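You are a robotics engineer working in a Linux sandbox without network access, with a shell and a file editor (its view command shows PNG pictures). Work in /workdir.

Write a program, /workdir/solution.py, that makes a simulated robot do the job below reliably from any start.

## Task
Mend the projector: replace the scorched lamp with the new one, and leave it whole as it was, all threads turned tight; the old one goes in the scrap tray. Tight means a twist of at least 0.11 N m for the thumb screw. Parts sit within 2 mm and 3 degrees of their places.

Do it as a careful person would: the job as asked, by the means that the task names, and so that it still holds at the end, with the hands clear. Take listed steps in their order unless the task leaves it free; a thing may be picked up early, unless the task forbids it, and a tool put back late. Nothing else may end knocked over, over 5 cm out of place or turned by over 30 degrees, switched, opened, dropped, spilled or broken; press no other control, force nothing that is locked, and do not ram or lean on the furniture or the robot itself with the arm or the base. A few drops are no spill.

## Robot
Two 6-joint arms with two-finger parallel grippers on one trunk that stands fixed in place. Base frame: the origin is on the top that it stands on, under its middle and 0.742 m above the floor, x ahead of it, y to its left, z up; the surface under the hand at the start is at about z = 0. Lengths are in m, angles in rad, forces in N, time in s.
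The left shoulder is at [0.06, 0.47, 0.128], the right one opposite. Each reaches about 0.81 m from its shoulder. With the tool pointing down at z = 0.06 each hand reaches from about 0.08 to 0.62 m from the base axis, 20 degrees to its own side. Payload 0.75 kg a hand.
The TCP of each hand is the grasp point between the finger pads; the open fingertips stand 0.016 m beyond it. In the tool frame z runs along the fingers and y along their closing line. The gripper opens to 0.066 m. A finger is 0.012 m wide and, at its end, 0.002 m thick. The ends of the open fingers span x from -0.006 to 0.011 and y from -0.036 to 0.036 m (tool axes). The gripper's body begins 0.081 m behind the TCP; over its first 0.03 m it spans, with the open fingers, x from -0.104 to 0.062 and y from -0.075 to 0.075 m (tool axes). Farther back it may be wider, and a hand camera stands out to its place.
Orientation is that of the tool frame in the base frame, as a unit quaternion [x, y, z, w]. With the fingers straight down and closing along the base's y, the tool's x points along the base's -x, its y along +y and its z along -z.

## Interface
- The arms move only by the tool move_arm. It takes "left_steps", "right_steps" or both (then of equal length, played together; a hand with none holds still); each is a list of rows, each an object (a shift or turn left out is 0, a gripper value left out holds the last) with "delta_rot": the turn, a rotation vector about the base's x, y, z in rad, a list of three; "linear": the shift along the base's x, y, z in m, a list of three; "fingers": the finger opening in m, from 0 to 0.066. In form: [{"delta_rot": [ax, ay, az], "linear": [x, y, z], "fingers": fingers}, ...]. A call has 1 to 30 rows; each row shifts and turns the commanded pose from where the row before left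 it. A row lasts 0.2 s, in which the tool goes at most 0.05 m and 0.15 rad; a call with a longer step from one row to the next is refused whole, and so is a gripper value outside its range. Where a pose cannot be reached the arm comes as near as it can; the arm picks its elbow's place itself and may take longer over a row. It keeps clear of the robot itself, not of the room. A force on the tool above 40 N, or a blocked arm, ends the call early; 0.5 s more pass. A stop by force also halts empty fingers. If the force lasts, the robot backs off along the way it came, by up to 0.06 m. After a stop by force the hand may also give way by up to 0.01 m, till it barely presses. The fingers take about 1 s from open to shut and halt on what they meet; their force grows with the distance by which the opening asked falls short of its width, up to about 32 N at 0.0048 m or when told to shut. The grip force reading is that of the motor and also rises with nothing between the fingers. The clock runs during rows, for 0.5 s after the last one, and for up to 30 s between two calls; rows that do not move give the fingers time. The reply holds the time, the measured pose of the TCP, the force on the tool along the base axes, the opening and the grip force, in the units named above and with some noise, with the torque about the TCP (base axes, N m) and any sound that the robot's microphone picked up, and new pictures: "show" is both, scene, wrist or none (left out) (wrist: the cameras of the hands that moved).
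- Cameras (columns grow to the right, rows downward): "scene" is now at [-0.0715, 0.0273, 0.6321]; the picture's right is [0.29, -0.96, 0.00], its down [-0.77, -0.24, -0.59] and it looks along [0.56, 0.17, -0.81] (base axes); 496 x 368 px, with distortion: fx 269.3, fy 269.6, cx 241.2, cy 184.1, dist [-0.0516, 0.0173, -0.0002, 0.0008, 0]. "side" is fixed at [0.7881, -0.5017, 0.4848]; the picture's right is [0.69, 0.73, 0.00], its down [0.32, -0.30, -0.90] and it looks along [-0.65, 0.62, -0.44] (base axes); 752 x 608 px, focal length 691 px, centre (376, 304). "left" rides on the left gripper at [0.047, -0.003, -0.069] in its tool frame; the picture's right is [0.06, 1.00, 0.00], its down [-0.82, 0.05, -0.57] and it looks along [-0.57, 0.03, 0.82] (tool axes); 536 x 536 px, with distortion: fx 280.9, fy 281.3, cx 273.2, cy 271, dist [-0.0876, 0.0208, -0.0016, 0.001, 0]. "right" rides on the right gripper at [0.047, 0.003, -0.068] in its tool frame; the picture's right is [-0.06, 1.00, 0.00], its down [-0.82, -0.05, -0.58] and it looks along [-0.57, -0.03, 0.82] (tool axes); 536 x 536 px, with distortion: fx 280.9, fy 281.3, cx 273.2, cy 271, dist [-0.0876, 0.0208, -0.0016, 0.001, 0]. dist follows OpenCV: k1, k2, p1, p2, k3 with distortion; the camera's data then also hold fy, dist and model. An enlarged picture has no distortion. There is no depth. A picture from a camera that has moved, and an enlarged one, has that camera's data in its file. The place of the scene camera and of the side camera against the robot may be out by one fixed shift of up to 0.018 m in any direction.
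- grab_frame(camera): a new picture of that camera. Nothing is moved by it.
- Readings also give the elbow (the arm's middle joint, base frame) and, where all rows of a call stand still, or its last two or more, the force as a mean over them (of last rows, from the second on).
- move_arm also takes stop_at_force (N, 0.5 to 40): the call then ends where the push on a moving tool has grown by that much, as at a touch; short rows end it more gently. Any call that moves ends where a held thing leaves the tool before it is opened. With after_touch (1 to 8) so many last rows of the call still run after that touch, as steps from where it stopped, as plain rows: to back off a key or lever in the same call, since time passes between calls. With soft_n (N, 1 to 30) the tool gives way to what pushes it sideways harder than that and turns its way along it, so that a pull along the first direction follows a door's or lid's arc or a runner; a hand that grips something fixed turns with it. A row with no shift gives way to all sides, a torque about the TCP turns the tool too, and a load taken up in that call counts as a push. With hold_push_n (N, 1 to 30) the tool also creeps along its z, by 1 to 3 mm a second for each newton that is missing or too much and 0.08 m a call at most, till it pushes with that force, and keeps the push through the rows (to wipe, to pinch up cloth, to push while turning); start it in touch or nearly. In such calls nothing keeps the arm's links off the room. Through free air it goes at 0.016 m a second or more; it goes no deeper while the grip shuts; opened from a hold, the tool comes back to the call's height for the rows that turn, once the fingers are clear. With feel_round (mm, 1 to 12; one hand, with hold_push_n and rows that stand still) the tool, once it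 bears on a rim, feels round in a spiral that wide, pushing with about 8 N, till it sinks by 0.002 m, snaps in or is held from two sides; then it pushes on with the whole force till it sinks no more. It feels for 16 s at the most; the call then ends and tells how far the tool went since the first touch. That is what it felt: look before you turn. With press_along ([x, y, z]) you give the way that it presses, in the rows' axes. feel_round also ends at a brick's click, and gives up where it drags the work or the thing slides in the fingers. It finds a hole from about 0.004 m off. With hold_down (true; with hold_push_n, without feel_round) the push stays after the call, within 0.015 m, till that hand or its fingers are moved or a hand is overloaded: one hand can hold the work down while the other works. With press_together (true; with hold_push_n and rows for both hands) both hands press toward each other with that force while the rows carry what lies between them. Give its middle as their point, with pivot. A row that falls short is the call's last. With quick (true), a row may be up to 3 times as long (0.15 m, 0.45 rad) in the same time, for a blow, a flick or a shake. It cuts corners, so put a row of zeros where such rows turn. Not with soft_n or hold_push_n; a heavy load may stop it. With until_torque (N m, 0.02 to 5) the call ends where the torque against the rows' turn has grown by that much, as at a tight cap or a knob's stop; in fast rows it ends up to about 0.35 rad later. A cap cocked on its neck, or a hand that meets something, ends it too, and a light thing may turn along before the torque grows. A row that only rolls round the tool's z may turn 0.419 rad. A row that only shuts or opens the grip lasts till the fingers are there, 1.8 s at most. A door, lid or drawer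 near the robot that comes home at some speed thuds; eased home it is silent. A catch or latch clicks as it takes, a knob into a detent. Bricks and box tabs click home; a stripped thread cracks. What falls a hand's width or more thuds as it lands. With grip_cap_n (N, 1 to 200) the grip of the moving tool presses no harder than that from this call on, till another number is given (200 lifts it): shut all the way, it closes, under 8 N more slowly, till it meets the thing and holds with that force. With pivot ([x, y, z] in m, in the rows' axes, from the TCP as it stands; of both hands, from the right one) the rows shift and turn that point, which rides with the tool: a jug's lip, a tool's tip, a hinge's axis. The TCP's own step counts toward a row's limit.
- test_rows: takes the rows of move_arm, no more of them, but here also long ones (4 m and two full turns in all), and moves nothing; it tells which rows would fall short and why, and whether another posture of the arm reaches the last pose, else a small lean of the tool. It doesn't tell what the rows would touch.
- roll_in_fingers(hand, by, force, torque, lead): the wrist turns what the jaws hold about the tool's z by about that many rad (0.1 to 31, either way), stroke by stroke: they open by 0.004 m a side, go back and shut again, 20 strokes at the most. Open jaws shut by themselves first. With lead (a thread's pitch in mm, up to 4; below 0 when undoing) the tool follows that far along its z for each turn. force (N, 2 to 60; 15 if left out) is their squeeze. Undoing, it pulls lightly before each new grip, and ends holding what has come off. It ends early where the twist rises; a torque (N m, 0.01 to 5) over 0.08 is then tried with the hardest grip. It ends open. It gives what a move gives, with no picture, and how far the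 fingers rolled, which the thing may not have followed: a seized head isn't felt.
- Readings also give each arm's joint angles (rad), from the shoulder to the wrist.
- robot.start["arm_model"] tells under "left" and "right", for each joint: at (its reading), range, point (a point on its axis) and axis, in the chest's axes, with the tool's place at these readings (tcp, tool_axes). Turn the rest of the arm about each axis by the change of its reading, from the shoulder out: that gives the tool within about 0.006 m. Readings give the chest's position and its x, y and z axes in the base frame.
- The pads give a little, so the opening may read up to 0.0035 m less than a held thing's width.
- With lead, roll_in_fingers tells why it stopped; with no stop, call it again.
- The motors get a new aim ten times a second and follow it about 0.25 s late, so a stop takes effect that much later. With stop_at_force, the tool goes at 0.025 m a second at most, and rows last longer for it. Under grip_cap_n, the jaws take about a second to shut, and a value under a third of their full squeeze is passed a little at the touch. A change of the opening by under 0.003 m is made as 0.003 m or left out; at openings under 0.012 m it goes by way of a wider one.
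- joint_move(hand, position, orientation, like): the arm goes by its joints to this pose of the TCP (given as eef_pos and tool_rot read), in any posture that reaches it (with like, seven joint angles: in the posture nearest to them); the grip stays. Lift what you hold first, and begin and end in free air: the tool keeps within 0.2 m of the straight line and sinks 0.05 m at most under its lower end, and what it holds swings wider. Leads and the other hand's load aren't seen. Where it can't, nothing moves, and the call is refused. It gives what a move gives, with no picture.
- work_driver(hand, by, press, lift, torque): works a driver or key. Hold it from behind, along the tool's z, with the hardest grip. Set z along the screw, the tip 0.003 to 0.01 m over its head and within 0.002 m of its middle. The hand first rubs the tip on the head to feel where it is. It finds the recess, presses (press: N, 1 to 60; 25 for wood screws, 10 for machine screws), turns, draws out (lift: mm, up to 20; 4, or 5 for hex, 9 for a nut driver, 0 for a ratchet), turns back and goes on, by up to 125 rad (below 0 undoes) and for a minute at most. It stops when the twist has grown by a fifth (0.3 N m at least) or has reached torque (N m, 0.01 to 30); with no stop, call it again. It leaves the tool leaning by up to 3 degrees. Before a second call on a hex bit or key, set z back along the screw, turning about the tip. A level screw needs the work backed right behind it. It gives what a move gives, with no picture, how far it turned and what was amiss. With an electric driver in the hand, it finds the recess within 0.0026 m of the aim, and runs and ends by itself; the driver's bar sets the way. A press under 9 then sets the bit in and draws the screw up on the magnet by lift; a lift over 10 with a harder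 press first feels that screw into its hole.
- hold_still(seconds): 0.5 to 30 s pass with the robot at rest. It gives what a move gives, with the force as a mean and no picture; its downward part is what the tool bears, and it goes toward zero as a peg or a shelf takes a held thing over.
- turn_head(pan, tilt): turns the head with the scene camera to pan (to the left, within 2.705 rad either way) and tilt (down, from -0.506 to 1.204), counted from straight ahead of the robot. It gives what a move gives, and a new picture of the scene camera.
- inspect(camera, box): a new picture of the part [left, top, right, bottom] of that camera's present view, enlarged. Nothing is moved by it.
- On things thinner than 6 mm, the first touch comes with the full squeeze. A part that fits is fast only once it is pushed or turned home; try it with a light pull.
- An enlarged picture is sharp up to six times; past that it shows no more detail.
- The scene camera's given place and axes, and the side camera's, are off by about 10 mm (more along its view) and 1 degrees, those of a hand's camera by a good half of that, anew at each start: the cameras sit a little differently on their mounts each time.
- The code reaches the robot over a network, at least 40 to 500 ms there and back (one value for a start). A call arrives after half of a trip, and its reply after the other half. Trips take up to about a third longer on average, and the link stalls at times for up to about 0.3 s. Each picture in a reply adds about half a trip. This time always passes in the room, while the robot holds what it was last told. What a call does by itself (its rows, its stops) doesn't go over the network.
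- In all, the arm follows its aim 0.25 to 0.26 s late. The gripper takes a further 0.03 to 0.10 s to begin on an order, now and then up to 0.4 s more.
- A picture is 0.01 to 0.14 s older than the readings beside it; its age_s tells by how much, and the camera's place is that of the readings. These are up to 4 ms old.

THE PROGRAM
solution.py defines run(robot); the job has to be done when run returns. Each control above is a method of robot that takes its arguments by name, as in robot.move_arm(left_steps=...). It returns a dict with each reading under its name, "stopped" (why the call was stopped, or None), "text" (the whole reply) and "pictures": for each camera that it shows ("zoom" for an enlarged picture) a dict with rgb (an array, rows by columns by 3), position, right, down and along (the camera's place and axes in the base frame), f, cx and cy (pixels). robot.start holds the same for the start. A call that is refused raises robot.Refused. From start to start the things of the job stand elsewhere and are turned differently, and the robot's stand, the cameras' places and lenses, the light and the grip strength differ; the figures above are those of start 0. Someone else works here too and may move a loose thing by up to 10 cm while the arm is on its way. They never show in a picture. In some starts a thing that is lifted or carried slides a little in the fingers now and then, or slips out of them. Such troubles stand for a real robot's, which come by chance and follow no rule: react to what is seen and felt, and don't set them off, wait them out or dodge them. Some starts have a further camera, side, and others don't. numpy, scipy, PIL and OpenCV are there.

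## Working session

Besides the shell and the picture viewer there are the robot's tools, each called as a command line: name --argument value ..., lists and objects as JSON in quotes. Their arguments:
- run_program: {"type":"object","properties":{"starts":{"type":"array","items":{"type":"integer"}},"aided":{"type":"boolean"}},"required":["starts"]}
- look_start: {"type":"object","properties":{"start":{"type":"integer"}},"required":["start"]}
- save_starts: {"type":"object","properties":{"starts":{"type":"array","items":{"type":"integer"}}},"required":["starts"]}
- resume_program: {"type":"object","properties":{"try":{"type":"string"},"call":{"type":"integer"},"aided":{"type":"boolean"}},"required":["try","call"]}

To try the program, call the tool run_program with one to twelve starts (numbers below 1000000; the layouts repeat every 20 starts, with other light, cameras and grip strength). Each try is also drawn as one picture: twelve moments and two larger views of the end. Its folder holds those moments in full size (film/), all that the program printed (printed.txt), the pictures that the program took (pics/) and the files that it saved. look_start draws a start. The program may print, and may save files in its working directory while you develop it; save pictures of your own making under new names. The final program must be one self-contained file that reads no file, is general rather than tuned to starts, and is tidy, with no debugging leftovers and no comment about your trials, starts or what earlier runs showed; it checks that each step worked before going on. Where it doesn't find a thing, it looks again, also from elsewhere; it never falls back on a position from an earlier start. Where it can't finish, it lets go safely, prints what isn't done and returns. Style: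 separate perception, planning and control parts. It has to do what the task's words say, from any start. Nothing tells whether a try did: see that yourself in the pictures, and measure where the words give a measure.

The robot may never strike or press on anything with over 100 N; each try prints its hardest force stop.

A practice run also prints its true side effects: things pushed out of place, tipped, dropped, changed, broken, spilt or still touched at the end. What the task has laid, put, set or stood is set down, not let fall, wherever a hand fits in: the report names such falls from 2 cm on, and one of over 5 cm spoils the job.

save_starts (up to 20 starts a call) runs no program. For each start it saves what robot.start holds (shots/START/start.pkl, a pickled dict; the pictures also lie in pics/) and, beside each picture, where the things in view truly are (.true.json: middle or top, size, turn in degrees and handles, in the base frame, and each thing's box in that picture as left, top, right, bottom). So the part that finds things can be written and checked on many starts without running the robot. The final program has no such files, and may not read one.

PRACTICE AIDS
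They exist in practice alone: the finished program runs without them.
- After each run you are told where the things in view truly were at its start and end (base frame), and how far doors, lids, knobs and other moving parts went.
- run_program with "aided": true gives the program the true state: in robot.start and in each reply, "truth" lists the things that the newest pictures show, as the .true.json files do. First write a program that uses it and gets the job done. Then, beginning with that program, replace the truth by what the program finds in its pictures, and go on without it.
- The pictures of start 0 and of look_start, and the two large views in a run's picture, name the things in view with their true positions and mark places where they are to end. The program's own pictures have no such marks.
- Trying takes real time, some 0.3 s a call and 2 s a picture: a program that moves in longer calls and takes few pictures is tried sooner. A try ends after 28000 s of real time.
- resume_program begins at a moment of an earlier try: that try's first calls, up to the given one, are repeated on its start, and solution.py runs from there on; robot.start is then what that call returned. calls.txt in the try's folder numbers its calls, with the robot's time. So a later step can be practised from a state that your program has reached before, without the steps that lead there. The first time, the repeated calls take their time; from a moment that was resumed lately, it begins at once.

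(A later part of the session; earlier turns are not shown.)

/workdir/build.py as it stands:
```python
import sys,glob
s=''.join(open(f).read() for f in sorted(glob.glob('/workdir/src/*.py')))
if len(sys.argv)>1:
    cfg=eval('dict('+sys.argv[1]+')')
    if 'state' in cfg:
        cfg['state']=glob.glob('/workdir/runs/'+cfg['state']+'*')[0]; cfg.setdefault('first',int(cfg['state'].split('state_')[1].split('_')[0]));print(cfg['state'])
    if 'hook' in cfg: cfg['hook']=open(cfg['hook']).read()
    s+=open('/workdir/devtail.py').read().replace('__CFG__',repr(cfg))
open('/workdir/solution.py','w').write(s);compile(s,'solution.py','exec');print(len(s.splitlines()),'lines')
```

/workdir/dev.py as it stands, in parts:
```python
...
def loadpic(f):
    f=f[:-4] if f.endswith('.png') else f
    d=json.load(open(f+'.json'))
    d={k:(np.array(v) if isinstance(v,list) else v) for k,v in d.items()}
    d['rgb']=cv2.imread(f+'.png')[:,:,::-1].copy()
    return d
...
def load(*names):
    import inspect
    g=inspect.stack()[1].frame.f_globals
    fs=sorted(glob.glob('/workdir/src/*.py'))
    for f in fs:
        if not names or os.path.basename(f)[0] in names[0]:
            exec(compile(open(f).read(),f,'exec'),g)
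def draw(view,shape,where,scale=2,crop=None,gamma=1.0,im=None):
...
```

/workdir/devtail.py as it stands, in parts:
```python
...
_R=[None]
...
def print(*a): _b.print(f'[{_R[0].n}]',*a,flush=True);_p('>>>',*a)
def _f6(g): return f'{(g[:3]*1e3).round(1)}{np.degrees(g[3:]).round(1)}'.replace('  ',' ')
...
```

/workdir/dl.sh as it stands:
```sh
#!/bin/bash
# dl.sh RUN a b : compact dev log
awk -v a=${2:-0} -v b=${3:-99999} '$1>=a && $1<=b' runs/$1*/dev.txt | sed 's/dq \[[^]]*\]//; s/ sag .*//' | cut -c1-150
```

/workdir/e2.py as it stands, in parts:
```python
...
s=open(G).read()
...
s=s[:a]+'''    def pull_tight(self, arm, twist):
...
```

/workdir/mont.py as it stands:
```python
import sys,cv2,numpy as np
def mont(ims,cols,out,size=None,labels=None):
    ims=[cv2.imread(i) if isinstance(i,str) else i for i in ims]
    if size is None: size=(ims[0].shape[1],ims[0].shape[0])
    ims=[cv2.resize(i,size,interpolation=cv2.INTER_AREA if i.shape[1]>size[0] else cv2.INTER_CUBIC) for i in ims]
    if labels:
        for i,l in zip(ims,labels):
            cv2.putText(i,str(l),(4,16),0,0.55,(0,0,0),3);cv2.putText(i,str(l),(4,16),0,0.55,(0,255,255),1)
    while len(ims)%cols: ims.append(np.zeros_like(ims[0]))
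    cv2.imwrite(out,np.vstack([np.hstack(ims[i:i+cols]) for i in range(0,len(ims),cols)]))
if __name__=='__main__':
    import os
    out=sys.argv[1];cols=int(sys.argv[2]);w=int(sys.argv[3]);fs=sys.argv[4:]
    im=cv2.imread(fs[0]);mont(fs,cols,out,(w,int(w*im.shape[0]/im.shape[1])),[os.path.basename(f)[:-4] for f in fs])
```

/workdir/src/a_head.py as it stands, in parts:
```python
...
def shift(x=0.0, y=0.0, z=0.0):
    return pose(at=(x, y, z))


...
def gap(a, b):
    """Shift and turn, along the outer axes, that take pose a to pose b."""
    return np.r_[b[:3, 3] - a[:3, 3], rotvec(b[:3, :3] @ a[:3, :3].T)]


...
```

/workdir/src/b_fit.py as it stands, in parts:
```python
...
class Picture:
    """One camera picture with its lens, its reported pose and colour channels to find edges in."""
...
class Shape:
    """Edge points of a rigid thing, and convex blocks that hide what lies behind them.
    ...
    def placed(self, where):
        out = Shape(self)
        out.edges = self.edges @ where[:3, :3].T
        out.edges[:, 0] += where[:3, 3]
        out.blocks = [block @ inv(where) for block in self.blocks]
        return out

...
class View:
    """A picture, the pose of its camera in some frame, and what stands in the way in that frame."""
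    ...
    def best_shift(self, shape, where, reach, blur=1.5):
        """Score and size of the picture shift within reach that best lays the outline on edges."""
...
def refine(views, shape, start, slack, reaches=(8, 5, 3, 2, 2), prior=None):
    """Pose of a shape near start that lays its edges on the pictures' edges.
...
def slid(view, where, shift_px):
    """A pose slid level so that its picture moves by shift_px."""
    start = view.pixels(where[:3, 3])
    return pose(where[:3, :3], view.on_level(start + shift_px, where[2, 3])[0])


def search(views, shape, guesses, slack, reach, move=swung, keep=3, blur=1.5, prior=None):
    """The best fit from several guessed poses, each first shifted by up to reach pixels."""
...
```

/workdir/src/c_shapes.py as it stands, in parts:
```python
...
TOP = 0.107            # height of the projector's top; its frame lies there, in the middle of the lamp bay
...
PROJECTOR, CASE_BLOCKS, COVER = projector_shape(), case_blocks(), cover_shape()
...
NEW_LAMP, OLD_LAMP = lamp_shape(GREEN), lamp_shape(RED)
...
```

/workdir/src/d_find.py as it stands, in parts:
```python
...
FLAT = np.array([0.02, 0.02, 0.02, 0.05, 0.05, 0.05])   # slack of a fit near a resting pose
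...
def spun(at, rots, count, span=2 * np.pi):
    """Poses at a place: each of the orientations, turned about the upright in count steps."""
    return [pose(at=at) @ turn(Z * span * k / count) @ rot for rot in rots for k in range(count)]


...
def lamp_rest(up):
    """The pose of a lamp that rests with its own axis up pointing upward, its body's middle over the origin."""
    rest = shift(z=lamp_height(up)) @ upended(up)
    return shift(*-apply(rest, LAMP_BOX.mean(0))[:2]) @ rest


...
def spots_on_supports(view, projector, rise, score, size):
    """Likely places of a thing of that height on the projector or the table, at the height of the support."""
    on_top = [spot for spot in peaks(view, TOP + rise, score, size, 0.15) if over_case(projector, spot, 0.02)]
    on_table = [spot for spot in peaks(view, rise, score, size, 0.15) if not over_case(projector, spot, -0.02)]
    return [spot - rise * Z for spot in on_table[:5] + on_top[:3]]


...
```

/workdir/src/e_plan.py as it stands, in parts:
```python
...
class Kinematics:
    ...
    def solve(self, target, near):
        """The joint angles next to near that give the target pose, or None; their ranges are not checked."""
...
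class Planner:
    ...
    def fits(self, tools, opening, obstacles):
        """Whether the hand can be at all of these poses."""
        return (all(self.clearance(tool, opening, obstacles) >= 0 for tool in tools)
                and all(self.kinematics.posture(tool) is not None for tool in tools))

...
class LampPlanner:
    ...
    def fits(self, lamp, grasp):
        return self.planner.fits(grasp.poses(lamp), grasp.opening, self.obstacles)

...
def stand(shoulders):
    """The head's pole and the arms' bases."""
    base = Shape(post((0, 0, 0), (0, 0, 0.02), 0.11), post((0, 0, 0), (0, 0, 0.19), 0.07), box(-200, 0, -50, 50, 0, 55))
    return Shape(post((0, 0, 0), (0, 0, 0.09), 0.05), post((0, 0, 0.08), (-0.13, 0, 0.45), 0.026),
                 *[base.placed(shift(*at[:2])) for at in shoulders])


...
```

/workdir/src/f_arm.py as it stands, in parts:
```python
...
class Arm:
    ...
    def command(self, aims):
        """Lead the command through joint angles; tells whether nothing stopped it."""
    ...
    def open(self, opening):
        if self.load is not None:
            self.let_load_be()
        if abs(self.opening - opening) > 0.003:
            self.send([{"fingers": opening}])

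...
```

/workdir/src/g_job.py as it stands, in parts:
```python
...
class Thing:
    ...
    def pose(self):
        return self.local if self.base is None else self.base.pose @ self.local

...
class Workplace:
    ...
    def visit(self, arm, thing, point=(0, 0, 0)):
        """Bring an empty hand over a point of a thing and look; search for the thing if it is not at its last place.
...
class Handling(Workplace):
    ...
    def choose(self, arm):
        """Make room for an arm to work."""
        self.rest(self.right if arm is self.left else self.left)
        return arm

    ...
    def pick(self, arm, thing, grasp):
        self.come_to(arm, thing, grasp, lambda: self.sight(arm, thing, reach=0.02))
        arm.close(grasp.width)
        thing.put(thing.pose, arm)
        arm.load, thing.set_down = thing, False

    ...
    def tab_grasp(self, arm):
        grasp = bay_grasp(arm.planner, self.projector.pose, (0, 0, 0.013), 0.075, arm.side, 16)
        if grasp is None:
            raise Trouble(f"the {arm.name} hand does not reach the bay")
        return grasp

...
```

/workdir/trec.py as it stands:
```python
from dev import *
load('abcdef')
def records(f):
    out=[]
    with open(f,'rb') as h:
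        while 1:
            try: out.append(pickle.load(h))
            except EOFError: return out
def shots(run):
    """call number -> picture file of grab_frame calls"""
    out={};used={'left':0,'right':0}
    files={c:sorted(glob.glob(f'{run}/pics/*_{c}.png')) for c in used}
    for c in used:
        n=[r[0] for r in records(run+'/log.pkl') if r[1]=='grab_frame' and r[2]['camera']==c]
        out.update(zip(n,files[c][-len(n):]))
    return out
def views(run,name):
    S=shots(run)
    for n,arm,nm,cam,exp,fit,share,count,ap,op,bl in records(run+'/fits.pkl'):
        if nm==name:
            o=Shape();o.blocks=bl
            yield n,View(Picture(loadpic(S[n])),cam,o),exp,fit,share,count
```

```bash
cd /workdir && echo 77; ./dl.sh 053_start77 255 310; echo 78; ./dl.sh 053_start78; echo 83; ./dl.sh 053_start83 0 40
```

```text
77
 255   513   travel r [ 0.221 -0.006  0.22 ] miss [ 3.6  3.9 10.2] 5s
 256   513   spot r projector True 0.96/379 d [1.3 5.6 0.1][-0.1 0.9 -0.2]  
 256   513   spot r old lamp True 0.75/249 d [ 0.1 -0.7 0.1][ 0.3 -1.2 0.1]  local [ 0.1 -0.7 -24.9][ 0.4 -1.2 0.1]
 256   513  pick old lamp 0.012 lean 16 [223.2 -0.5 82.3][ 0.2 -0.8 -0.3]
 258   519   travel r [ 0.222 -0.013  0.147] miss [4.4 2.9 7.3] 3s
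 259   519   spot r old lamp True 0.60/144 d [-0.4 0.2 0.5][-0.  1.6 -0.3]  local [ -0.3 -0.5 -24.3][ 0.3 0.4 -0.2]
 261   521   spot r old lamp True 0.60/147 d [ 0.2 0.2 -0.3][0. 0. 0.1]  local [ -0.1 -0.3 -24.6][ 0.3 0.4 -0.1]
 263   523   spot r old lamp True 0.61/135 d [ 0.2 0.3 -0.6][ 0. -0.1 0.1]  local [ 0.  -0. -25.2][ 0.4 0.3 -0. ]
 265   527   closed 0.012 0.0114
 266   529   push 4.0 True moved [0. 0. 0.][ 0. -0.  0.2] F [0.4, -0.6, -12.2] 0.0114
 267   530   push 8.0 True moved [ 0. -0. -0.][0. 0.2 0. ] F [-2.4, -3.6, -17.0] 0.0114
 268   532    ! move_arm {'heard': 'pop'}
 268   532   push 12.0 True moved [0.4 0.9 3. ][ 0.3 -0.1 -0.1] F [-1.3, -5.5, -8.3] 0.0114
 269   535    ! move_arm {'stopped': 'stopped in row 8 (right hand): the held thing left the tool; the commanded pose is now the measured one'}
 269   535 >>> put the old lamp in the tray: the old lamp slipped from the fingers
 272   540 STEP 5 put the old lamp in the tray
 273   544   travel r [ 0.242 -0.261  0.17 ] miss [ 1.2  7.  17.6] 4s
 274   544   spot r tray True 1.00/118 d [-0.1 3.8 -1.2][-0.4 -0.3 -0.2]  
 275   549   travel r [ 0.211 -0.021  0.238] miss [ 4.6  7.9 11. ] 5s
 276   549   spot r old lamp False 0.39/103 d [ -2.5  1.8 -26.5][ 1.2 -4.5 -0.1]  local [ 1.  1.8 14.5][ 0.3 0.6 -0.1]
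 276   549   detect old lamp True [492.1 62.2 29.6][-46.  81.2 46. ] 1.7s
 277   556   travel r [0.448 0.008 0.191] miss [ 0.4  3.6 10. ] 7s
 278   556   spot r old lamp False 0.32/53 d [ 4.2 35. 13.9][-2.2 -2.4 1.7]  
 278   556   detect old lamp True [353.1 113.1 38.8][-69.8 -68.5 68.5] 2.5s
 279   566   travel r [ 0.33 -0.47  0.25] miss [ 5.5  5.  18.9] 10s
 286   567   detect old lamp True [217.4 -6.4 136.6][ 0.4 90. -0.4] 10.1s
 287   587   travel r [ 0.209 -0.031  0.253] miss [ 4.5  6.4 15.8] 19s
 288   587   spot r old lamp False 0.35/56 d [46.9 4.8 2.6][-3.5 0.1 -0.2]  local [-4.7 -6.3 28.7][ 0.2 89.4 -0.1]
 288   587   detect old lamp True [507.6 31.7 29.6][ 16.7 88.9 -16.7] 2.0s
 288   587 >>> put the old lamp in the tray: the right hand cannot get over the old lamp
 288   587 STEP 5 put the old lamp in the tray
 289   594   travel r [ 0.242 -0.257  0.17 ] miss [ 2.9  2.7 18.2] 7s
 290   594   spot r tray True 1.00/116 d [ 1. -1.8 -2.2][-0.4 -0.4 0.3]  
 290   594 >>> put the old lamp in the tray: the right hand cannot get over the old lamp
 292   598 STEP 5 put the old lamp in the tray
 293   601   travel r [ 0.243 -0.26   0.17 ] miss [ 1.9  1.8 10.4] 2s
 294   601   spot r tray True 1.00/119 d [ 0.4 0. -2.2][-0.5 -0.5 -0.2]  
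 294   601 >>> put the old lamp in the tray: the right hand cannot get over the old lamp
 296   605 STEP 5 put the old lamp in the tray
 297   607   travel r [ 0.243 -0.26   0.17 ] miss [0.5 1.7 9.2] 2s
 298   607   spot r tray True 1.00/125 d [ 0.1 0. -2.3][-0.5 -0.4 0. ]  
 298   607 >>> put the old lamp in the tray: the right hand cannot get over the old lamp
 301   615   travel r [ 0.33 -0.47  0.25] miss [1.5 0.2 4.1] 4s
 301   615 >>> Not done: put the old lamp in the tray; put the new lamp in; put the cover back; tighten the left screw; tighten the right screw; take 
 301   615 >>> END t 615 cpu 37
78
   0     0   mount l 0.76 [-11.5 -1.2 -1.6][-0.7 -0.1 -0.2]
   0     0   mount r 0.93 [-0.9 -0.1 -2.2][-0.4 0.6 0. ]
   0     0 STEP 0 find the projector
   1     3   travel l [0.33 0.47 0.25] miss [1.  0.3 4.9] 3s
   2     8   travel r [ 0.33 -0.47  0.25] miss [5.  3.3 6. ] 5s
   3     9   detect projector True [162.5 33. 107. ][-0.  0. -0.4] 0.5s
   4    15   travel l [0.163 0.033 0.227] miss [ 1.3  4.9 14.2] 6s
   5    15   mount l 0.79 [ 0. -0.1 0.1][-0. -0. -0.]
   5    15   spot l projector True 0.96/235 d [ 7.3 20.3 1.2][ 1.4 2.6 -0.9]  
   5    15 STEP 1 stand the new lamp up
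   6    21   travel l [0.33 0.47 0.25] miss [2.7 0.4 5.1] 6s
  13    22   detect new lamp True [381.3 12.2 136.6][ 8.3 89.7 -8.3] 10.1s
  14    40   travel l [0.366 0.033 0.253] miss [3.4 2.9 1.8] 17s
  15    40   spot l new lamp False 0.27/46 d [ -1.4  3.2 -16.8][-0.5 5.1 -1.6]  
  15    40   detect new lamp True [ 581.1 -367.7  29.6][ 11.7 89.4 -11.7] 5.0s
  15    40 >>> stand the new lamp up: the left hand cannot get over the new lamp
  15    40 STEP 1 stand the new lamp up
  15    40 >>> stand the new lamp up: the left hand cannot get over the new lamp
  15    40 STEP 1 stand the new lamp up
  15    40 >>> stand the new lamp up: the left hand cannot get over the new lamp
  15    40 STEP 1 stand the new lamp up
  15    40 >>> stand the new lamp up: the left hand cannot get over the new lamp
  15    40 STEP 1 stand the new lamp up
  15    40 >>> stand the new lamp up: the left hand cannot get over the new lamp
  16    51   travel l [0.33 0.47 0.25] miss [ 2.6  4.3 14.1] 11s
  16    51 >>> Not done: stand the new lamp up; undo the left screw; undo the right screw; take the cover off; put the old lamp in the tray; put the n
  16    51 >>> END t 51 cpu 18
83
   0     0   mount l 0.75 [ 1.4 -4.5 -0.8][ 0.2 -0.1 -0.4]
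   0     0   mount r 0.87 [-0.2 -2.3 -0.4][ 0.4 -0.1 0.1]
   0     0 STEP 0 find the projector
   1     4   travel l [0.33 0.47 0.25] miss [2.7 1.1 5.7] 4s
   2     9   travel r [ 0.33 -0.47  0.25] miss [4.7 2.8 6. ] 5s
   3    10   detect projector True [216.6 -19.9 107. ][-0. -0. -0.2] 0.5s
   4    16   travel l [0.209 0.005 0.224] miss [ 4.5  3.9 11.4] 6s
   5    16   spot l projector True 0.85/292 d [ 4.2 14.3 5.2][-0.2 0.4 0.6]  
   5    16 STEP 1 stand the new lamp up
   6    22   travel l [0.33 0.47 0.25] miss [2.2 2.1 2.4] 6s
   8    24   detect new lamp True [274. 332.7 29.6][-75.4 -65.1 -75.4] 2.4s
   9    29   travel l [0.274 0.333 0.17 ] miss [2.5 0.5 7.5] 6s
  10    29   spot l new lamp True 0.68/207 d [ 2.9 14.2 -0.4][-0.1 -0.7 -1. ]  
  10    29  pick new lamp 0.0415 lean 40 [276.5 347.  29.5][-75.9 -65. -76.5]
  12    38   travel l [0.284 0.395 0.068] miss [ 5.   0.6 20.8] 6s
  13    38   spot l new lamp False 0.09/29 d [1.1 2. 6.2][-0.3 -0.2 -0.5]  
  13    38 >>> stand the new lamp up: the new lamp is not where it should be
  15    41 STEP 1 stand the new lamp up
  16    47   travel l [0.277 0.347 0.17 ] miss [ 4.2  0.  19. ] 6s
  17    47   spot l new lamp False 0.26/80 d [-39.6  3.7 -1.5][ 0.8 1.3 -1.7]  
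  17    47   detect new lamp True [214.5 355.2 29.6][-77.2 -63.8 -77.2] 0.7s
  18    51   travel l [0.214 0.355 0.17 ] miss [1.4 1.6 4.1] 4s
  19    51   spot l new lamp True 0.76/234 d [-0.2 -0.8 0.4][ 0.7 -0.9 0.1]  
  19    51  pick new lamp 0.0415 lean 39 [213.3 354.2 29.8][-76.5 -63.9 -77.9]
  21    59   travel l [0.222 0.402 0.069] miss [ 7.   0.4 15.1] 6s
  22    59   spot l new lamp True 0.76/252 d [-5.7 2.6 -3.9][-0.1 0.2 0.4]  
  23    61    ! move_arm {'left hand out of reach, approached as far as the arm can': "row 1 (row 1: the arm would meet the robot's body; short by 0.0
  23    61 >>> stand the new lamp up: the left arm was stopped on its way
  26    65 STEP 1 stand the new lamp up
  27    71   travel l [0.208 0.356 0.17 ] miss [3.5 0.4 7. ] 6s
  28    71   spot l new lamp True 0.73/225 d [ 4.7 -2.7 3.5][ 0.3 -0.3 -0.3]  
  28    71  pick new lamp 0.0415 lean 40 [212. 353.6 30.2][-76.6 -63.9 -77.6]
  31    83   travel l [0.221 0.402 0.07 ] miss [1.2 3.7 9.9] 9s
  32    83   spot l new lamp True 0.74/247 d [-4.1 2.8 -3. ][-0.3 0.1 0.2]  
  34    84   spot l new lamp True 0.74/246 d [-0. -0.3 -0.1][0.1 0. 0.1]  
  35    86    ! move_arm {'left hand out of reach, approached as far as the arm can': "row 1 (row 1: the arm would meet the robot's body; short by 0.0
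  35    86 >>> stand the new lamp up: the left arm was stopped on its way
  38    90 STEP 1 stand the new lamp up
  39    96   travel l [0.208 0.356 0.17 ] miss [0.6 2.2 9.4] 7s
  40    96   spot l new lamp True 0.75/233 d [ 3.5 -2.2 3. ][ 0.3 -0.2 -0.2]  
  40    96  pick new lamp 0.0415 lean 40 [210.8 353.5 30.2][-76.6 -63.9 -77.4]
```

```bash
cd /workdir && ./dl.sh 053_start84 | grep -v -E "  screw -?1 |settle" | head -64 | cut -c1-135; ls runs/053_start78/pics | grep png | tr '\n' ' '
```

```text
   0     0   mount l 0.77 [ 10.8 -1.7 -11.4][-0.2 -0.4 -0.4]
   0     0   mount r 0.91 [2.9 2. 1.1][-0.1 -0.3 -0.1]
   0     0 STEP 0 find the projector
   1     5   travel l [0.33 0.47 0.25] miss [ 3.4  0.6 10.4] 5s
   2     9   travel r [ 0.33 -0.47  0.25] miss [1.6 0.2 7.2] 4s
   3    10   detect projector True [260.7 -41.3 107. ][ 0. -0. -0.6] 0.5s
   4    17   travel l [ 0.251 -0.017  0.224] miss [ 0.6  5.4 13.4] 7s
   5    17   mount l 0.79 [0. 0.1 0.1][ 0. -0.  0.1]
   5    17   spot l projector True 0.93/364 d [ 6.1 -4.6 1. ][0.8 3.7 1.8]  
   5    17 STEP 1 stand the new lamp up
   6    23   travel l [0.33 0.47 0.25] miss [4.4 2.3 4.2] 7s
   8    24   detect new lamp True [228.9 262.2 29.6][ 94.7 -48.4 94.7] 2.2s
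   9    31   travel l [0.229 0.262 0.17 ] miss [ 2.3  1.6 12.5] 7s
  10    31   mount l 0.8 [ 0. -0.1 0. ][-0. -0. -0.]
  10    31   spot l new lamp True 0.87/202 d [-2.2 -8.1 -2.1][-0.4 -0.9 -0.3]  
  10    31  pick new lamp 0.056 lean 1 [227. 253.2 29. ][ 93.8 -48.7 95.2]
  11    37   travel l [0.212 0.278 0.1  ] miss [2.9 0.2 6.9] 6s
  12    37   TWIN
  12    37   spot l new lamp False 0.06/8 d [ 27. -12.8 -4.3][ 96.7 -149.9  1.9]  
  12    37 >>> stand the new lamp up: the new lamp is not where it should be
  13    40 STEP 1 stand the new lamp up
  14    46   travel l [0.227 0.253 0.17 ] miss [ 0.8  5.4 17.4] 6s
  15    46   mount l 0.82 [-0.  0.1 -0. ][0. 0. 0.]
  15    46   TWIN
  15    46   spot l new lamp False 0.18/31 d [ 28.2 -20.4 18.2][-102.7 145.5  -1.3]  
  15    46   detect new lamp True [284.3 199.1 29.6][ 93.3 -49.9 93.3] 0.9s
  16    50   travel l [0.284 0.199 0.17 ] miss [1.9 1.4 5.5] 4s
  17    50   mount l 0.93 [ 0.1 -0.  0. ][-0. -0. 0.]
  17    50   spot l new lamp True 0.91/204 d [ 1.9 0.2 -0.6][ 0.7 -0.6 0.3]  
  17    50  pick new lamp 0.056 lean 1 [286.2 198.8 29.2][ 93.5 -50.4 93.7]
  18    56   travel l [0.272 0.223 0.101] miss [ 0.6  0.8 11.6] 7s
  19    56   spot l new lamp True 0.77/188 d [-1.6 0. -0.1][-0.9 0.2 -0.1]  
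  21    58   spot l new lamp True 0.78/184 d [0. 0.1 0.3][0.1 0. 0.1]  
  23    60   spot l new lamp True 0.80/186 d [-0.4 0.7 -0.2][-0. -0. -0.1]  
  25    64   closed 0.056 0.0554
  26    67   travel l [0.303 0.331 0.077] miss [0.6 1.8 3.4] 3s
  27    67   spot l new lamp True 0.87/194 d [-0.5 0.3 0.4][-0.5 0.  0. ]  
  33    75   touch True [-1.1 -1.4 -0.5][ 0.1 -0.2 -0.2]
  36    83   travel l [0.315 0.304 0.17 ] miss [ 4.4  1.7 10. ] 4s
  37    83   spot l new lamp True 0.94/213 d [ 2.6 -0.7 -0.5][ 0.3 -0.2 -0. ]  
  37    83  pick new lamp 0.0415 lean 30 [318. 303.3 28.9][ 90.5 -53.  90.8]
  40    94   travel l [0.336 0.271 0.076] miss [ 1.7  0.9 12.4] 8s
  41    94   spot l new lamp True 0.83/313 d [-0.5 -0.8 -2. ][-1.4 1.  0.6]  
  43    95   spot l new lamp True 0.77/273 d [-0.  0.5 0.1][ 0. -0. 0.]  
  45    97   spot l new lamp True 0.78/261 d [-0.4 0.3 0.1][ 0.1 -0. -0.2]  
  51   106   closed 0.0415 0.0415
  53   115   travel l [0.302 0.337 0.089] miss [ 3.6  4.1 25. ] 8s
  54   115   spot l new lamp True 0.65/168 d [-0.8 0.3 -1.3][ 0.1 -0.1 -0.1]  
  59   122   touch True [ 1.7 -2.3 -3.4][-1.4 -0.  0.4]
  63   133   travel l [0.304 0.327 0.173] miss [ 2.5  5.9 64.9] 6s
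  64   133   spot l new lamp True 0.92/312 d [ 3.5 -0.4 2.4][ 1.7 0. -0.5]  
  64   133 STEP 2 undo the left screw
  66   140   travel l [0.264 0.004 0.225] miss [ 3.9  8.2 11.1] 5s
  67   140   spot l cover True 1.00/390 d [ 0.3 0. -1.2][-0.3 -0.4 -0.2]  local [ 0.3 0. -1.2][-0.3 -0.4 -0.2]
  67   140   spot screw 1 0.91/27 [ 0.2 -0.1 -0.5][ 0.4 -0.5 0. ]
  68   143   travel l [0.274 0.003 0.158] miss [1.6 1.2 3.9] 3s
 153   284 STEP 3 undo the right screw
 155   295   travel l [0.33 0.47 0.25] miss [ 0.5  0.7 10. ] 11s
 157   301   travel r [ 0.272 -0.083  0.226] miss [ 3.7  4.3 11.2] 5s
 158   301   spot r projector True 0.93/477 d [-4.5 -4.6 5. ][ 0.8 3.2 -2.4]  
 158   301   spot r cover True 1.00/369 d [-0.1 -0.2 -0.1][ 0.3 -0.2 0.3]  local [ 0.2 -0.1 -1.3][-0. -0.6 0.1]
 158   301   spot screw -1 0.85/22 [ 0.4 0.2 -1.8][ 0.1 -0.7 0. ]
 159   304   travel r [ 0.272 -0.108  0.158] miss [2.7 2.2 5.8] 3s
 253   460 STEP 4 take the cover off
000_left.png 000_right.png 000_scene.png 000_side.png 004_scene.png 007_left.png 010_scene.png 011_zoom.png 012_zoom.png 013_zoom.png 014_zoom.png 016_zoom.png 017_zoom.png 020_left.png 
```

```bash
cd /workdir && R=runs/053_start78/pics; python3 mont.py v/m.png 3 420 $R/010_scene.png $R/011_zoom.png $R/012_zoom.png $R/016_zoom.png $R/017_zoom.png $R/020_left.png; python3 - <<'E'
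import pickle,numpy as np
np.set_printoptions(precision=1,suppress=True)
f=open('/workdir/runs/053_start84/fits.pkl','rb');last={}
while True:
    try:r=pickle.load(f)
    except EOFError:break
    if r[2]=='projector' and r[7]>200:
        p=r[5];v=np.r_[p[:2,3]*1e3,np.degrees(np.arctan2(p[1,0],p[0,0]))]
        if r[1] not in last or np.abs(v-last[r[1]]).max()>2.5: print(r[0],r[1],v,int(r[7]));last[r[1]]=v
f=open('/workdir/runs/053_start84/log.pkl','rb')
while True:
    try:r=pickle.load(f)
    except EOFError:break
    if 17<r[0]<62 and r[1]=='move_arm': print(r[0],r[3]['left_wrist_force'],end='; ')
E
cat t_all.py
```

```text
5 left [266.7 -46.    1.3] 364
67 left [272.5 -52.1  -0.6] 333
158 right [267.8 -54.2  -2.9] 477
259 left [275.4 -51.   -0.6] 225
282 right [271.1 -53.8  -0.9] 414
329 left [272.3 -43.5  -2.6] 233
473 left [271.7 -41.   -2.4] 215
489 right [265.6 -43.1  -3. ] 435
18 [-0.5, 0.1, 2.7]; 20 [-0.5, -0.7, 3.0]; 22 [1.2, -0.7, 3.9]; 24 [-0.4, -0.8, 3.9]; 25 [3.4, -2.2, 9.1]; 26 [4.5, -4.4, -4.0]; 28 [-1.0, 0.2, 0.1]; 29 [1.0, -0.8, -6.3]; 30 [1.1, -0.4, 0.3]; 31 [-1.3, 2.2, 11.7]; 32 [-4.9, 3.0, 22.7]; 33 [0.5, 1.0, 7.8]; 34 [2.6, -0.6, 2.1]; 35 [0.8, 0.2, -4.3]; 36 [-4.7, 3.7, -2.7]; 38 [-4.7, 3.3, -2.5]; 39 [-5.0, 4.6, 0.4]; 40 [-4.8, 5.1, -0.9]; 42 [7.2, -5.1, -1.5]; 44 [0.1, -0.2, 3.2]; 46 [0.7, -1.7, 2.8]; 47 [-5.4, 4.4, -0.1]; 48 [6.1, -5.4, -2.4]; 49 [-5.2, 4.0, 0.0]; 50 [5.4, -3.7, -2.6]; 51 [3.5, -2.6, 0.0]; 52 [0.7, -0.6, 2.4]; 53 [0.5, 0.6, 2.0]; 55 [0.5, 1.0, 0.9]; 56 [-0.2, 2.8, 4.1]; 57 [-2.2, 2.9, 13.8]; 58 [-4.1, 4.4, 23.0]; 59 [-1.9, 0.5, 8.3]; 60 [-4.6, 2.9, 10.3]; 61 [-1.0, 0.1, 2.2]; from trec import *
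np.set_printoptions(precision=3,suppress=True,linewidth=200)
bad=0
for s in list(range(20))+list(range(100,140)):
  for gain in ((1,1,1),(1.25,1.1,.95),(.7,.8,.9)):
    f=f'shots/{s}/pics/000_scene';d=loadpic(f);d['rgb']=np.clip(d['rgb']*np.array(gain),0,255);pic=Picture(d);T={t['name']:np.array(t['centre']) for t in json.load(open(f+'.true.json'))['things'] if 'centre' in t}
    c=T['lamp cover'];v=View(pic,pic.reported)
    p=find_projector(v)
    if p is None or np.linalg.norm(p[:2,3]-c[:2])>.045: print(s,gain,'projector',p);continue
    P=shift(c[0],c[1],TOP);v=View(pic,pose(at=P[:3,3]-p[:3,3])@pic.reported,CASE_BLOCKS.placed(P))
    for n,w in (('scrap tray',find_tray(v)),('lamp cover',find_cover(v,lambda v,*a:v,P,P))):
        if n in T and (w is None or np.linalg.norm(w[:2,3]-T[n][:2])>.02): print(s,gain,n,w is not None and w[:3,3]-T[n])
    if 'new lamp' in T:
        sp=np.array(spots_on_supports(v,P,.035,is_dark,.07));dd=np.linalg.norm(sp[:,:2]-T['new lamp'][:2],axis=1)
        if dd.min()>.04: print(s,gain,'lamp spot',dd.min())
print('done')
```

View /workdir/v/m.png

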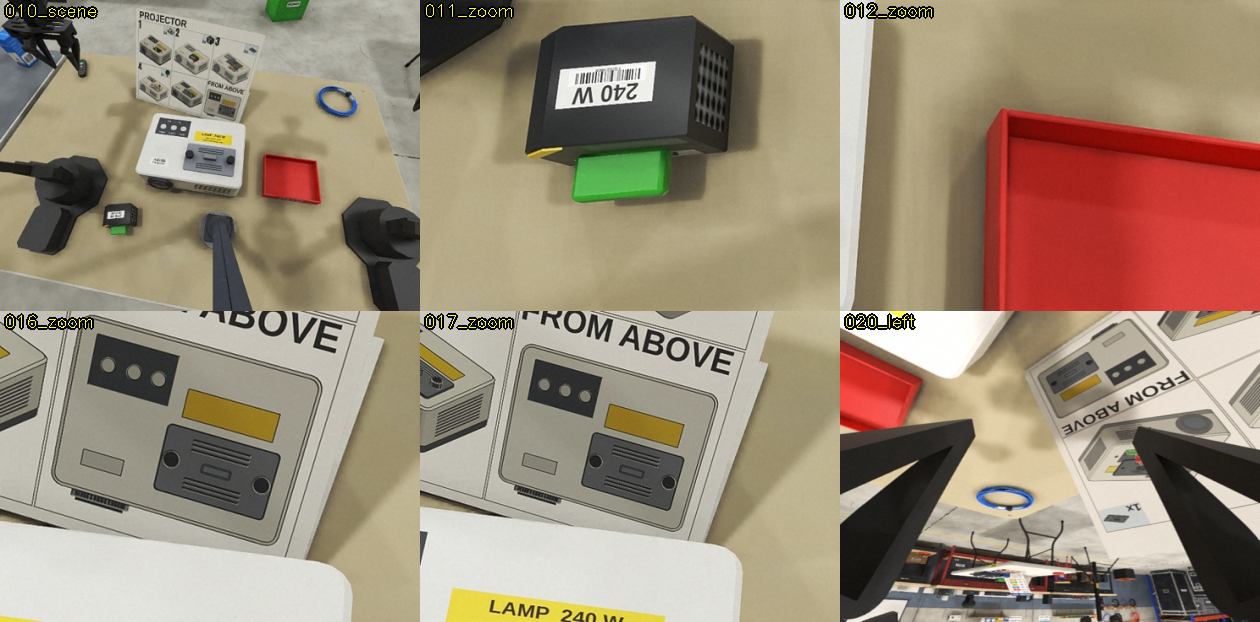

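```bash
cd /workdir && cat trec.py; cat > t_78.py <<'E'
from dev import *
load()
R='runs/053_start78/pics/'
err=pose(at=np.array([7.3,20.3,0])*1e-3)
pic=Picture(loadpic(R+'010_scene'));P=shift(.170,.050,TOP)
sh=[np.array([.06,.47,.128]),np.array([.06,-.47,.128])]
v=View(pic,err@pic.reported,Shape(stand(sh),CASE_BLOCKS.placed(P)))
sp=spots_on_supports(v,P,.035,is_dark,.07);print(np.array(sp))
z=Picture(loadpic(R+'011_zoom'));near=View(z,err@z.reported,v.obstacles);print(z.focal,z.width,z.height)
rests=[lamp_rest(up) for up in (X, Z, -X, Y, -Y)]
G=spun(sp[0],rests,24)
scale=z.focal[0]/np.linalg.norm(G[0][:3,3]-near.camera[:3,3]);blur=float(np.clip(np.round(0.005 * scale) / 2, 1, 4));print(scale,blur)
S=sorted([(near.best_shift(NEW_LAMP,g,.035*scale,blur),i) for i,g in enumerate(G)],key=lambda s:-s[0][0])
ims=[]
for (sc,px),i in S[:6]:
    g=slid(near,G[i],px);f=refine([near],NEW_LAMP,g,FLAT);f2=refine([near],NEW_LAMP,g,FLAT,(16,12,8,5,3,2,2));print(i//24,i%24,round(sc,2),round(f.share,2),int(f.count),round(f.firmness,2),'|',round(f2.share,2),int(f2.count),round(f2.firmness,2))
    if len(ims)<3: ims+=[draw(near,NEW_LAMP,g,.8),draw(near,NEW_LAMP,f.pose,.8),draw(near,NEW_LAMP,f2.pose,.8)]
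cv2.imwrite('v/m.png',np.hstack(ims))
E
python3 t_78.py
```

```text
from dev import *
load('abcdef')
def records(f):
    out=[]
    with open(f,'rb') as h:
        while 1:
            try: out.append(pickle.load(h))
            except EOFError: return out
def shots(run):
    """call number -> picture file of grab_frame calls"""
    out={};used={'left':0,'right':0}
    files={c:sorted(glob.glob(f'{run}/pics/*_{c}.png')) for c in used}
    for c in used:
        n=[r[0] for r in records(run+'/log.pkl') if r[1]=='grab_frame' and r[2]['camera']==c]
        out.update(zip(n,files[c][-len(n):]))
    return out
def views(run,name):
    S=shots(run)
    for n,arm,nm,cam,exp,fit,share,count,ap,op,bl in records(run+'/fits.pkl'):
        if nm==name:
            o=Shape();o.blocks=bl
            yield n,View(Picture(loadpic(S[n])),cam,o),exp,fit,share,count
[[-0.045  0.275  0.   ]
 [ 0.025 -0.385  0.   ]
 [ 0.23  -0.155  0.   ]
 [ 0.02   0.39   0.   ]
 [ 0.61   0.745  0.   ]
 [ 0.25   0.165  0.107]]
[1307.2 1307.2] 496 369
2052.0146805167874 4.0
2 7 0.44 0.42 78 0.09 | 0.41 77 0.04
4 1 0.42 0.29 47 0.04 | 0.42 70 0.13
3 7 0.4 0.45 68 0.02 | 0.55 84 0.15
2 1 0.39 0.53 89 0.07 | 0.59 99 0.12
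4 7 0.36 0.37 99 0.14 | 0.37 89 0.06
3 13 0.35 0.32 64 0.05 | 0.35 69 0.04
```

View /workdir/v/m.png

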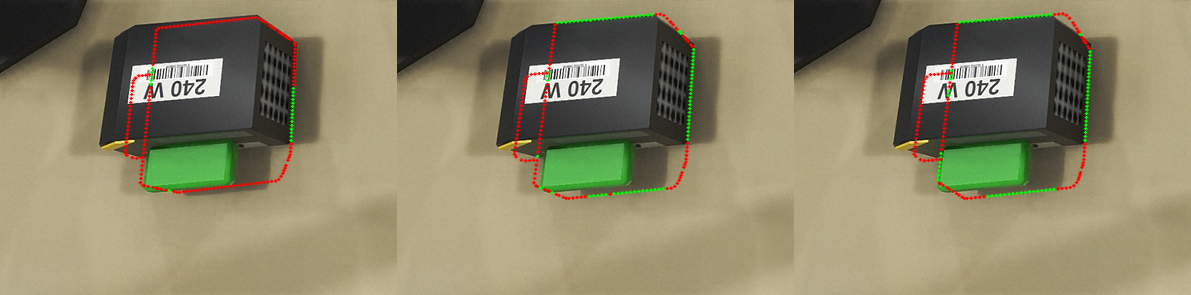

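```bash
cd /workdir && ./dl.sh 053_start84 290 306 | cut -c1-130; cat > t_slip.py <<'E'
from trec import *
for f in sorted(glob.glob('runs/0[2-9]*/log.pkl')):
    R=records(f);last={}
    for n,k,a,r in R:
        for h in('left','right'):
            if a.get(h+'_steps') and a[h+'_steps'][0].get('fingers')==0: last[h]=(np.array(r[h+'_eef_pos']),r['t'])
        s=r.get('stopped') or ''
        if 'left the tool' in s:
            h='left' if 'left hand' in s else 'right'
            if h in last: print(f[5:-8],n,h,last[h][0].round(3),((np.array(r[h+'_eef_pos'])-last[h][0])*1e3).round(),round(r['t']-last[h][1],1))
        if '053_start83' in f and n==23: print([v for x,v in r.items() if 'reach' in x],r['left_eef_pos'],r['left_tool_rot'],r['left_joint angles'])
E
python3 t_slip.py; for d in runs/05[23]*; do echo -n "$(grep -A1 "'pop'" $d/dev.txt | grep push | awk '{print $4}') "; done
```

```text
 291   531   closed 0.012 0.0114
 292   533   push 4.0 True moved [0. 0. 0.1][ 0. -0. -0.] F [2.2, 3.0, -3.7] 0.0114
 293   534   push 8.0 True moved [ 0. -0. -0.][-0. -0. -0.] F [2.6, 2.2, -3.8] 0.0114
 294   536   push 12.0 True moved [0. 0. 0.][0. 0. 0.] F [-0.4, -2.0, -7.9] 0.0114
 295   537   push 16.0 True moved [0. 0. 0.][0. 0. 0.] F [0.7, -1.3, -7.6] 0.0114
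 296   538   push 20.0 True moved [-0.  0.1 -0. ][0.2 0. 0. ] F [0.0, -1.1, -10.7] 0.0114
 297   540   push 24.0 True moved [-1.2 1.2 0.1][ 0.2 0.2 -0.2] F [1.9, 2.1, -14.8] 0.0114
 298   541   push 28.0 True moved [-1.3 1.7 0.3][ 0.3 0.2 -0.4] F [0.3, 1.9, -16.6] 0.0114
 299   543   push 32.0 True moved [-0.9 2.9 0.8][ 0.7 0.1 -0.4] F [4.0, 6.3, -17.4] 0.0116
 300   544   push 36.0 True moved [-1.1 2.8 0.8][ 0.7 0.2 -0.5] F [1.0, 1.1, -18.8] 0.0116
 301   549    ! move_arm {'heard': 'pop'}
 302   554   travel r [ 0.29  -0.315  0.125] miss [ 1.4  5.9 15.5] 5s
 303   554   spot r old lamp True 0.68/158 d [-0.3 -0.5 -0.5][-2. -0.2 -0.2]  
 303   554   spot r tray True 1.00/46 d [ 0.9 3.8 -3.3][-0.6 0. -0.4]  
020_start0 20 left [0.26  0.422 0.044] [-2.  1. 80.] 2.9
021_start0 26 left [0.26  0.423 0.044] [-1. -1. 76.] 3.3
025_start21 253 right [ 0.168 -0.053  0.14 ] [-0.  1. -2.] 3.7
032_start45 439 left [0.183 0.124 0.136] [-1. -0. 16.] 2.3
033_start31 308 left [0.305 0.33  0.078] [  9. -88. 132.] 6.9
043_start48 19 left [0.25  0.532 0.037] [ 2.  0. 58.] 2.6
043_start48 279 left [0.338 0.546 0.077] [ 1. -2. 59.] 4.2
043_start52 212 left [0.267 0.053 0.132] [-22. 121.  34.] 4.9
047_start2056 343 left [0.127 0.173 0.136] [  32. -103.   24.] 4.1
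047_start50 241 left [ 0.274 -0.039  0.129] [-21. 108.  21.] 4.6
051_start50 310 left [0.253 0.27  0.076] [ 2. -0. 55.] 2.8
053_start77 269 right [ 0.222 -0.002  0.103] [ 1.  2. 40.] 7.5
053_start82 229 left [0.221 0.056 0.13 ] [-14.  92.  36.] 4.3
053_start82 300 left [0.39  0.563 0.077] [ 0. -0. 58.] 4.1
["row 1 (row 1: the arm would meet the robot's body; short by 0.006 m and 0.017 rad)"] [0.2165, 0.4001, 0.065] [-0.608, 0.72, -0.213, -0.258] [-0.293, -0.276, 0.0, 2.635, 0.644, 1.215, 0.744]
12.0 12.0 12.0 8.0 20.0 4.0 4.0 24.0 12.0 12.0 20.0 12.0 8.0 20.0 12.0 8.0 12.0  16.0 12.0 12.0 16.0   
```

```bash
cd /workdir && cat > t_pop.py <<'E'
import glob,re
seen={}
for f in sorted(glob.glob('runs/0[2-9]*/dev.txt')):
    L=open(f).read().splitlines()
    for w in('pop','snap'):
        i=[k for k,l in enumerate(L) if f"'{w}'" in l]
        if not i: continue
        P=[l for l in L[max(0,i[0]-10):i[0]] if ' push ' in l]
        if not P: continue
        mv=sum(float(re.search(r'moved \[\s*(\S+)\s+(\S+)\s+([^\]\s]+)',l).group(3)) for l in P)
        seen.setdefault(f.split('start')[1].split('/')[0],{})[w]=f"{P[-1].split()[3][:-2]}/{re.search(r'F .*, (.*)]',P[-1]).group(1)}"+(f"/{mv:.1f}" if w=='pop' else '')
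print('; '.join(f"{k}: {v.get('pop')} {v.get('snap')}" for k,v in sorted(seen.items(),key=lambda kv:-float(kv[1].get('pop','0/').split('/')[0]))))
E
python3 t_pop.py; ./dl.sh 053_start80 | grep -B5 -A1 "'pop'" | cut -c1-120; python3 - <<'E'
from trec import *
for r in records('/workdir/runs/053_start84/log.pkl'):
    if 299<=r[0]<=301: print(r[0],r[3]['right_eef_pos'],r[3]['right_wrist_force'],r[3].get('heard'))
E
```

```text
30: 36/-19.8/4.3 -32/21.6; 37: 36/-22.1/5.4 -28/18.6; 39: 36/-21.1/2.5 -32/20.6; 84: 36/-18.8/2.1 -8/8.9; 42: 32/-22.1/3.9 -12/11.1; 64: 32/-23.3/4.0 -16/16.2; 44: 24/-19.6/0.2 -16/16.3; 68: 20/-8.8/0.1 -20/18.7; 23: 16/-13.4/0.0 -12/12.7; 45: 16/-14.4/0.0 -12/10.1; 29: 16/-17.9/-0.1 -20/13.2; 34: 16/-18.9/-0.1 -24/15.7; 52: 16/-19.5/0.0 -24/14.4; 50: 16/-12.2/0.1 -24/14.8; 63: 16/-17.3/0.0 -20/17.0; 71: 16/-18.2/0.2 -16/14.7; 74: 16/-15.2/-0.3 -20/14.1; 25: 12/-10.4/0.2 None; 31: 12/-14.2/0.1 -12/7.3; 32: 12/-9.5/-0.1 -24/13.9; 33: 12/-7.6/0.0 -16/11.3; 1055: 12/-4.9/0.0 -20/7.8; 2056: 12/-13.3/0.1 -20/14.6; 4058: 12/-15.8/0.0 -20/17.9; 46: 12/-11.5/0.0 -16/9.6; 49: 12/-13.5/-0.1 -24/19.0; 51: 12/-13.7/0.1 -20/15.8; 79: 12/-13.8/0.0 -8/5.2; 82: 12/-14.2/0.0 -28/18.5; 27: 8/-9.9/0.0 -20/17.1; 28: 8/-6.3/0.1 None; 36: 8/-13.0/0.1 -16/8.2; 43: 8/-15.1/0.1 -20/11.9; 59: 8/-12.8/0.1 -24/15.6; 60: 8/-14.0/0.1 -24/16.2; 61: 8/-12.4/0.0 -20/15.6; 69: 8/-10.3/0.0 -16/13.4; 70: 8/-13.5/0.1 -20/15.1; 72: 8/-12.5/0.0 -16/9.0; 75: 8/-12.1/0.0 -16/7.0; 77: 8/-17.0/0.0 None; 80: 8/-7.3/0.0 -24/15.0; 81: 8/-7.9/0.0 -28/16.5; 24: 4/-7.5/0.0 None; 35: 4/-17.9/0.0 -24/18.3; 38: 4/-11.2/-0.1 -16/11.4; 41: 4/-11.9/0.0 -20/15.2; 47: 4/-13.6/0.0 -28/19.0; 54: 4/-4.9/0.0 -32/22.5; 62: 4/-9.3/0.0 -12/8.5; 73: 4/-7.9/0.0 -12/11.5; 76: 4/-9.5/0.0 -16/8.9; 26: None -24/17.0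; 40: None -24/18.7; 48: None -20/16.9; 53: None -28/22.5; 3057: None -28/19.3; 65: None -20/15.8; 66: None -20/15.0; 67: None -16/11.6
 230   384   spot r old lamp True 0.66/142 d [-0.1 0.1 -0.1][0. 0.1 0.1]  local [ -0.1  0. -25.1][0.5 0.2 0.1]
 235   390   settle 5 [0.4 0.5 2.9]
 236   391   closed 0.012 0.0114
 237   392   push 4.0 True moved [0. 0. 0.1][ 0. -0. -0.] F [-3.9, -6.1, -11.2] 0.0114
 238   393   push 8.0 True moved [-0. -0. -0.1][-0. -0. 0.] F [1.3, 3.2, -7.3] 0.0114
 239   394    ! move_arm {'heard': 'pop'}
 239   394   push 12.0 True moved [0.8 0.8 5.4][ 0.5 -0.1 -0.1] F [0.5, -1.0, -5.1] 0.0114
299 [0.2686, -0.0498, 0.1071] [4.0, 6.3, -17.4] None
300 [0.2676, -0.047, 0.1079] [1.0, 1.1, -18.8] None
301 [0.2677, -0.0475, 0.1893] [0.1, 0.9, -6.6] pop
```

```bash
cd /workdir && ls runs/053_start84/state* runs/043_start37/state_5* runs/043_start39/state_5* | tr '\n' ' '; cat > h_pull.py <<'E'
def experiment(job):
    arm, lamp = job.choose(job.right), job.old_lamp
    job.visit(arm, lamp)
    job.pick(arm, lamp, job.tab_grasp(arm))
    seated = arm.pose;arm.heard=''
    for k in range(1,16):
        arm.command([arm.kinematics.solve(shift(z=.004*k)@seated,arm.joints)])
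        print(4*k,_f6(gap(seated,arm.pose)),_R[0].last['right_wrist_force'],_R[0].last.get('heard'))
        if 'pop' in arm.heard: break
    raise SystemExit
if k==5: experiment(job)
E
python3 build.py "halt=0,hook='h_pull.py',state='043_start37/state_5_'"; cat mk_exp.py
```

```text
runs/043_start37/state_5_241.pkl runs/043_start39/state_5_248.pkl runs/053_start84/state_0_0.pkl runs/053_start84/state_10_569.pkl runs/053_start84/state_1_13.pkl runs/053_start84/state_1_5.pkl runs/053_start84/state_2_64.pkl runs/053_start84/state_3_153.pkl runs/053_start84/state_4_253.pkl runs/053_start84/state_5_276.pkl runs/053_start84/state_6_312.pkl runs/053_start84/state_7_357.pkl runs/053_start84/state_8_394.pkl runs/053_start84/state_9_485.pkl /workdir/runs/043_start37/state_5_241.pkl
2080 lines
import sys,glob
s=''.join(open(f).read() for f in sorted(glob.glob('/workdir/src/[a-g]*.py')))
s+='\nnp.set_printoptions(precision=4,suppress=True,linewidth=190)\n'+open(sys.argv[1]).read()
open('/workdir/solution.py','w').write(s);compile(s,'s','exec')
```

resume_program --try "043_start37" --call 241

```text
start 37: the program ran to its end; ended at 479 s after 20 calls; force stops 0; side effects: svc lamp old is still touched; picture: runs/054_start37/film.png
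truly, at the start (base frame, m): lamp cover middle [0.221, -0.002, 0.115], turned -90.0 degrees; new lamp middle [0.302, 0.304, 0.03], turned 26.0 degrees; thumb screw middle [0.221, 0.054, 0.113], turned -90.0 degrees; thumb screw middle [0.221, -0.058, 0.113], turned -90.0 degrees; scrap tray top [0.24, -0.26, 0.004], turned -90.0 degrees; white projector middle [0.251, 0.05, 0.054], turned -90.0 degrees; leaflet middle [0.513, 0.046, 0.133], turned -91.0 degrees; scrap tray middle [0.24, -0.26, 0.014], turned -90.0 degrees
truly, at the end (base frame, m): lamp cover middle [0.168, 0.165, 0.12], turned -132.0 degrees; new lamp middle [0.303, 0.328, 0.039], turned 0.0 degrees; thumb screw middle [0.206, 0.207, 0.117], turned -44.0 degrees; thumb screw middle [0.131, 0.124, 0.117], turned -46.0 degrees; scorched lamp middle [0.22, -0.009, 0.074], turned -89.0 degrees; scrap tray top [0.24, -0.26, 0.004], turned -90.0 degrees; white projector middle [0.248, 0.043, 0.054], turned -89.0 degrees; scrap tray middle [0.24, -0.26, 0.014], turned -90.0 degrees; leaflet middle [0.513, 0.046, 0.133], turned -91.0 degrees; slide clicker middle [0.63, 0.63, 0.009], turned -65.0 degrees
[255] 4 [-0. 0. -0.][-0.2 0.  0. ] [0.7, 3.4, -9.7] None
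[256] 8 [-0. -0.2 -0. ][-0.2 0.1 0.2] [1.3, 1.1, -13.0] None
[257] 12 [-0.5 -3.4 -0.1][-1.1 0.4 0.6] [-0.8, -2.5, -17.0] None
[258] 16 [-0.8 -5. -0. ][-1.7 0.5 0.6] [-2.2, -5.3, -18.6] None
[259] 20 [-0.8 -6.  1.2][-2.1 0.6 0.7] [-1.9, -3.8, -20.8] None
[260] 24 [-1.2 -6.6 2.4][-2.4 0.7 0.9] [-0.6, -2.5, -22.0] None
[261] 28 [-0.3 -6.1 9.3][-2.5 0.8 0.7] [-0.6, -3.1, -8.1] pop
[261] END t 478 cpu 2
```

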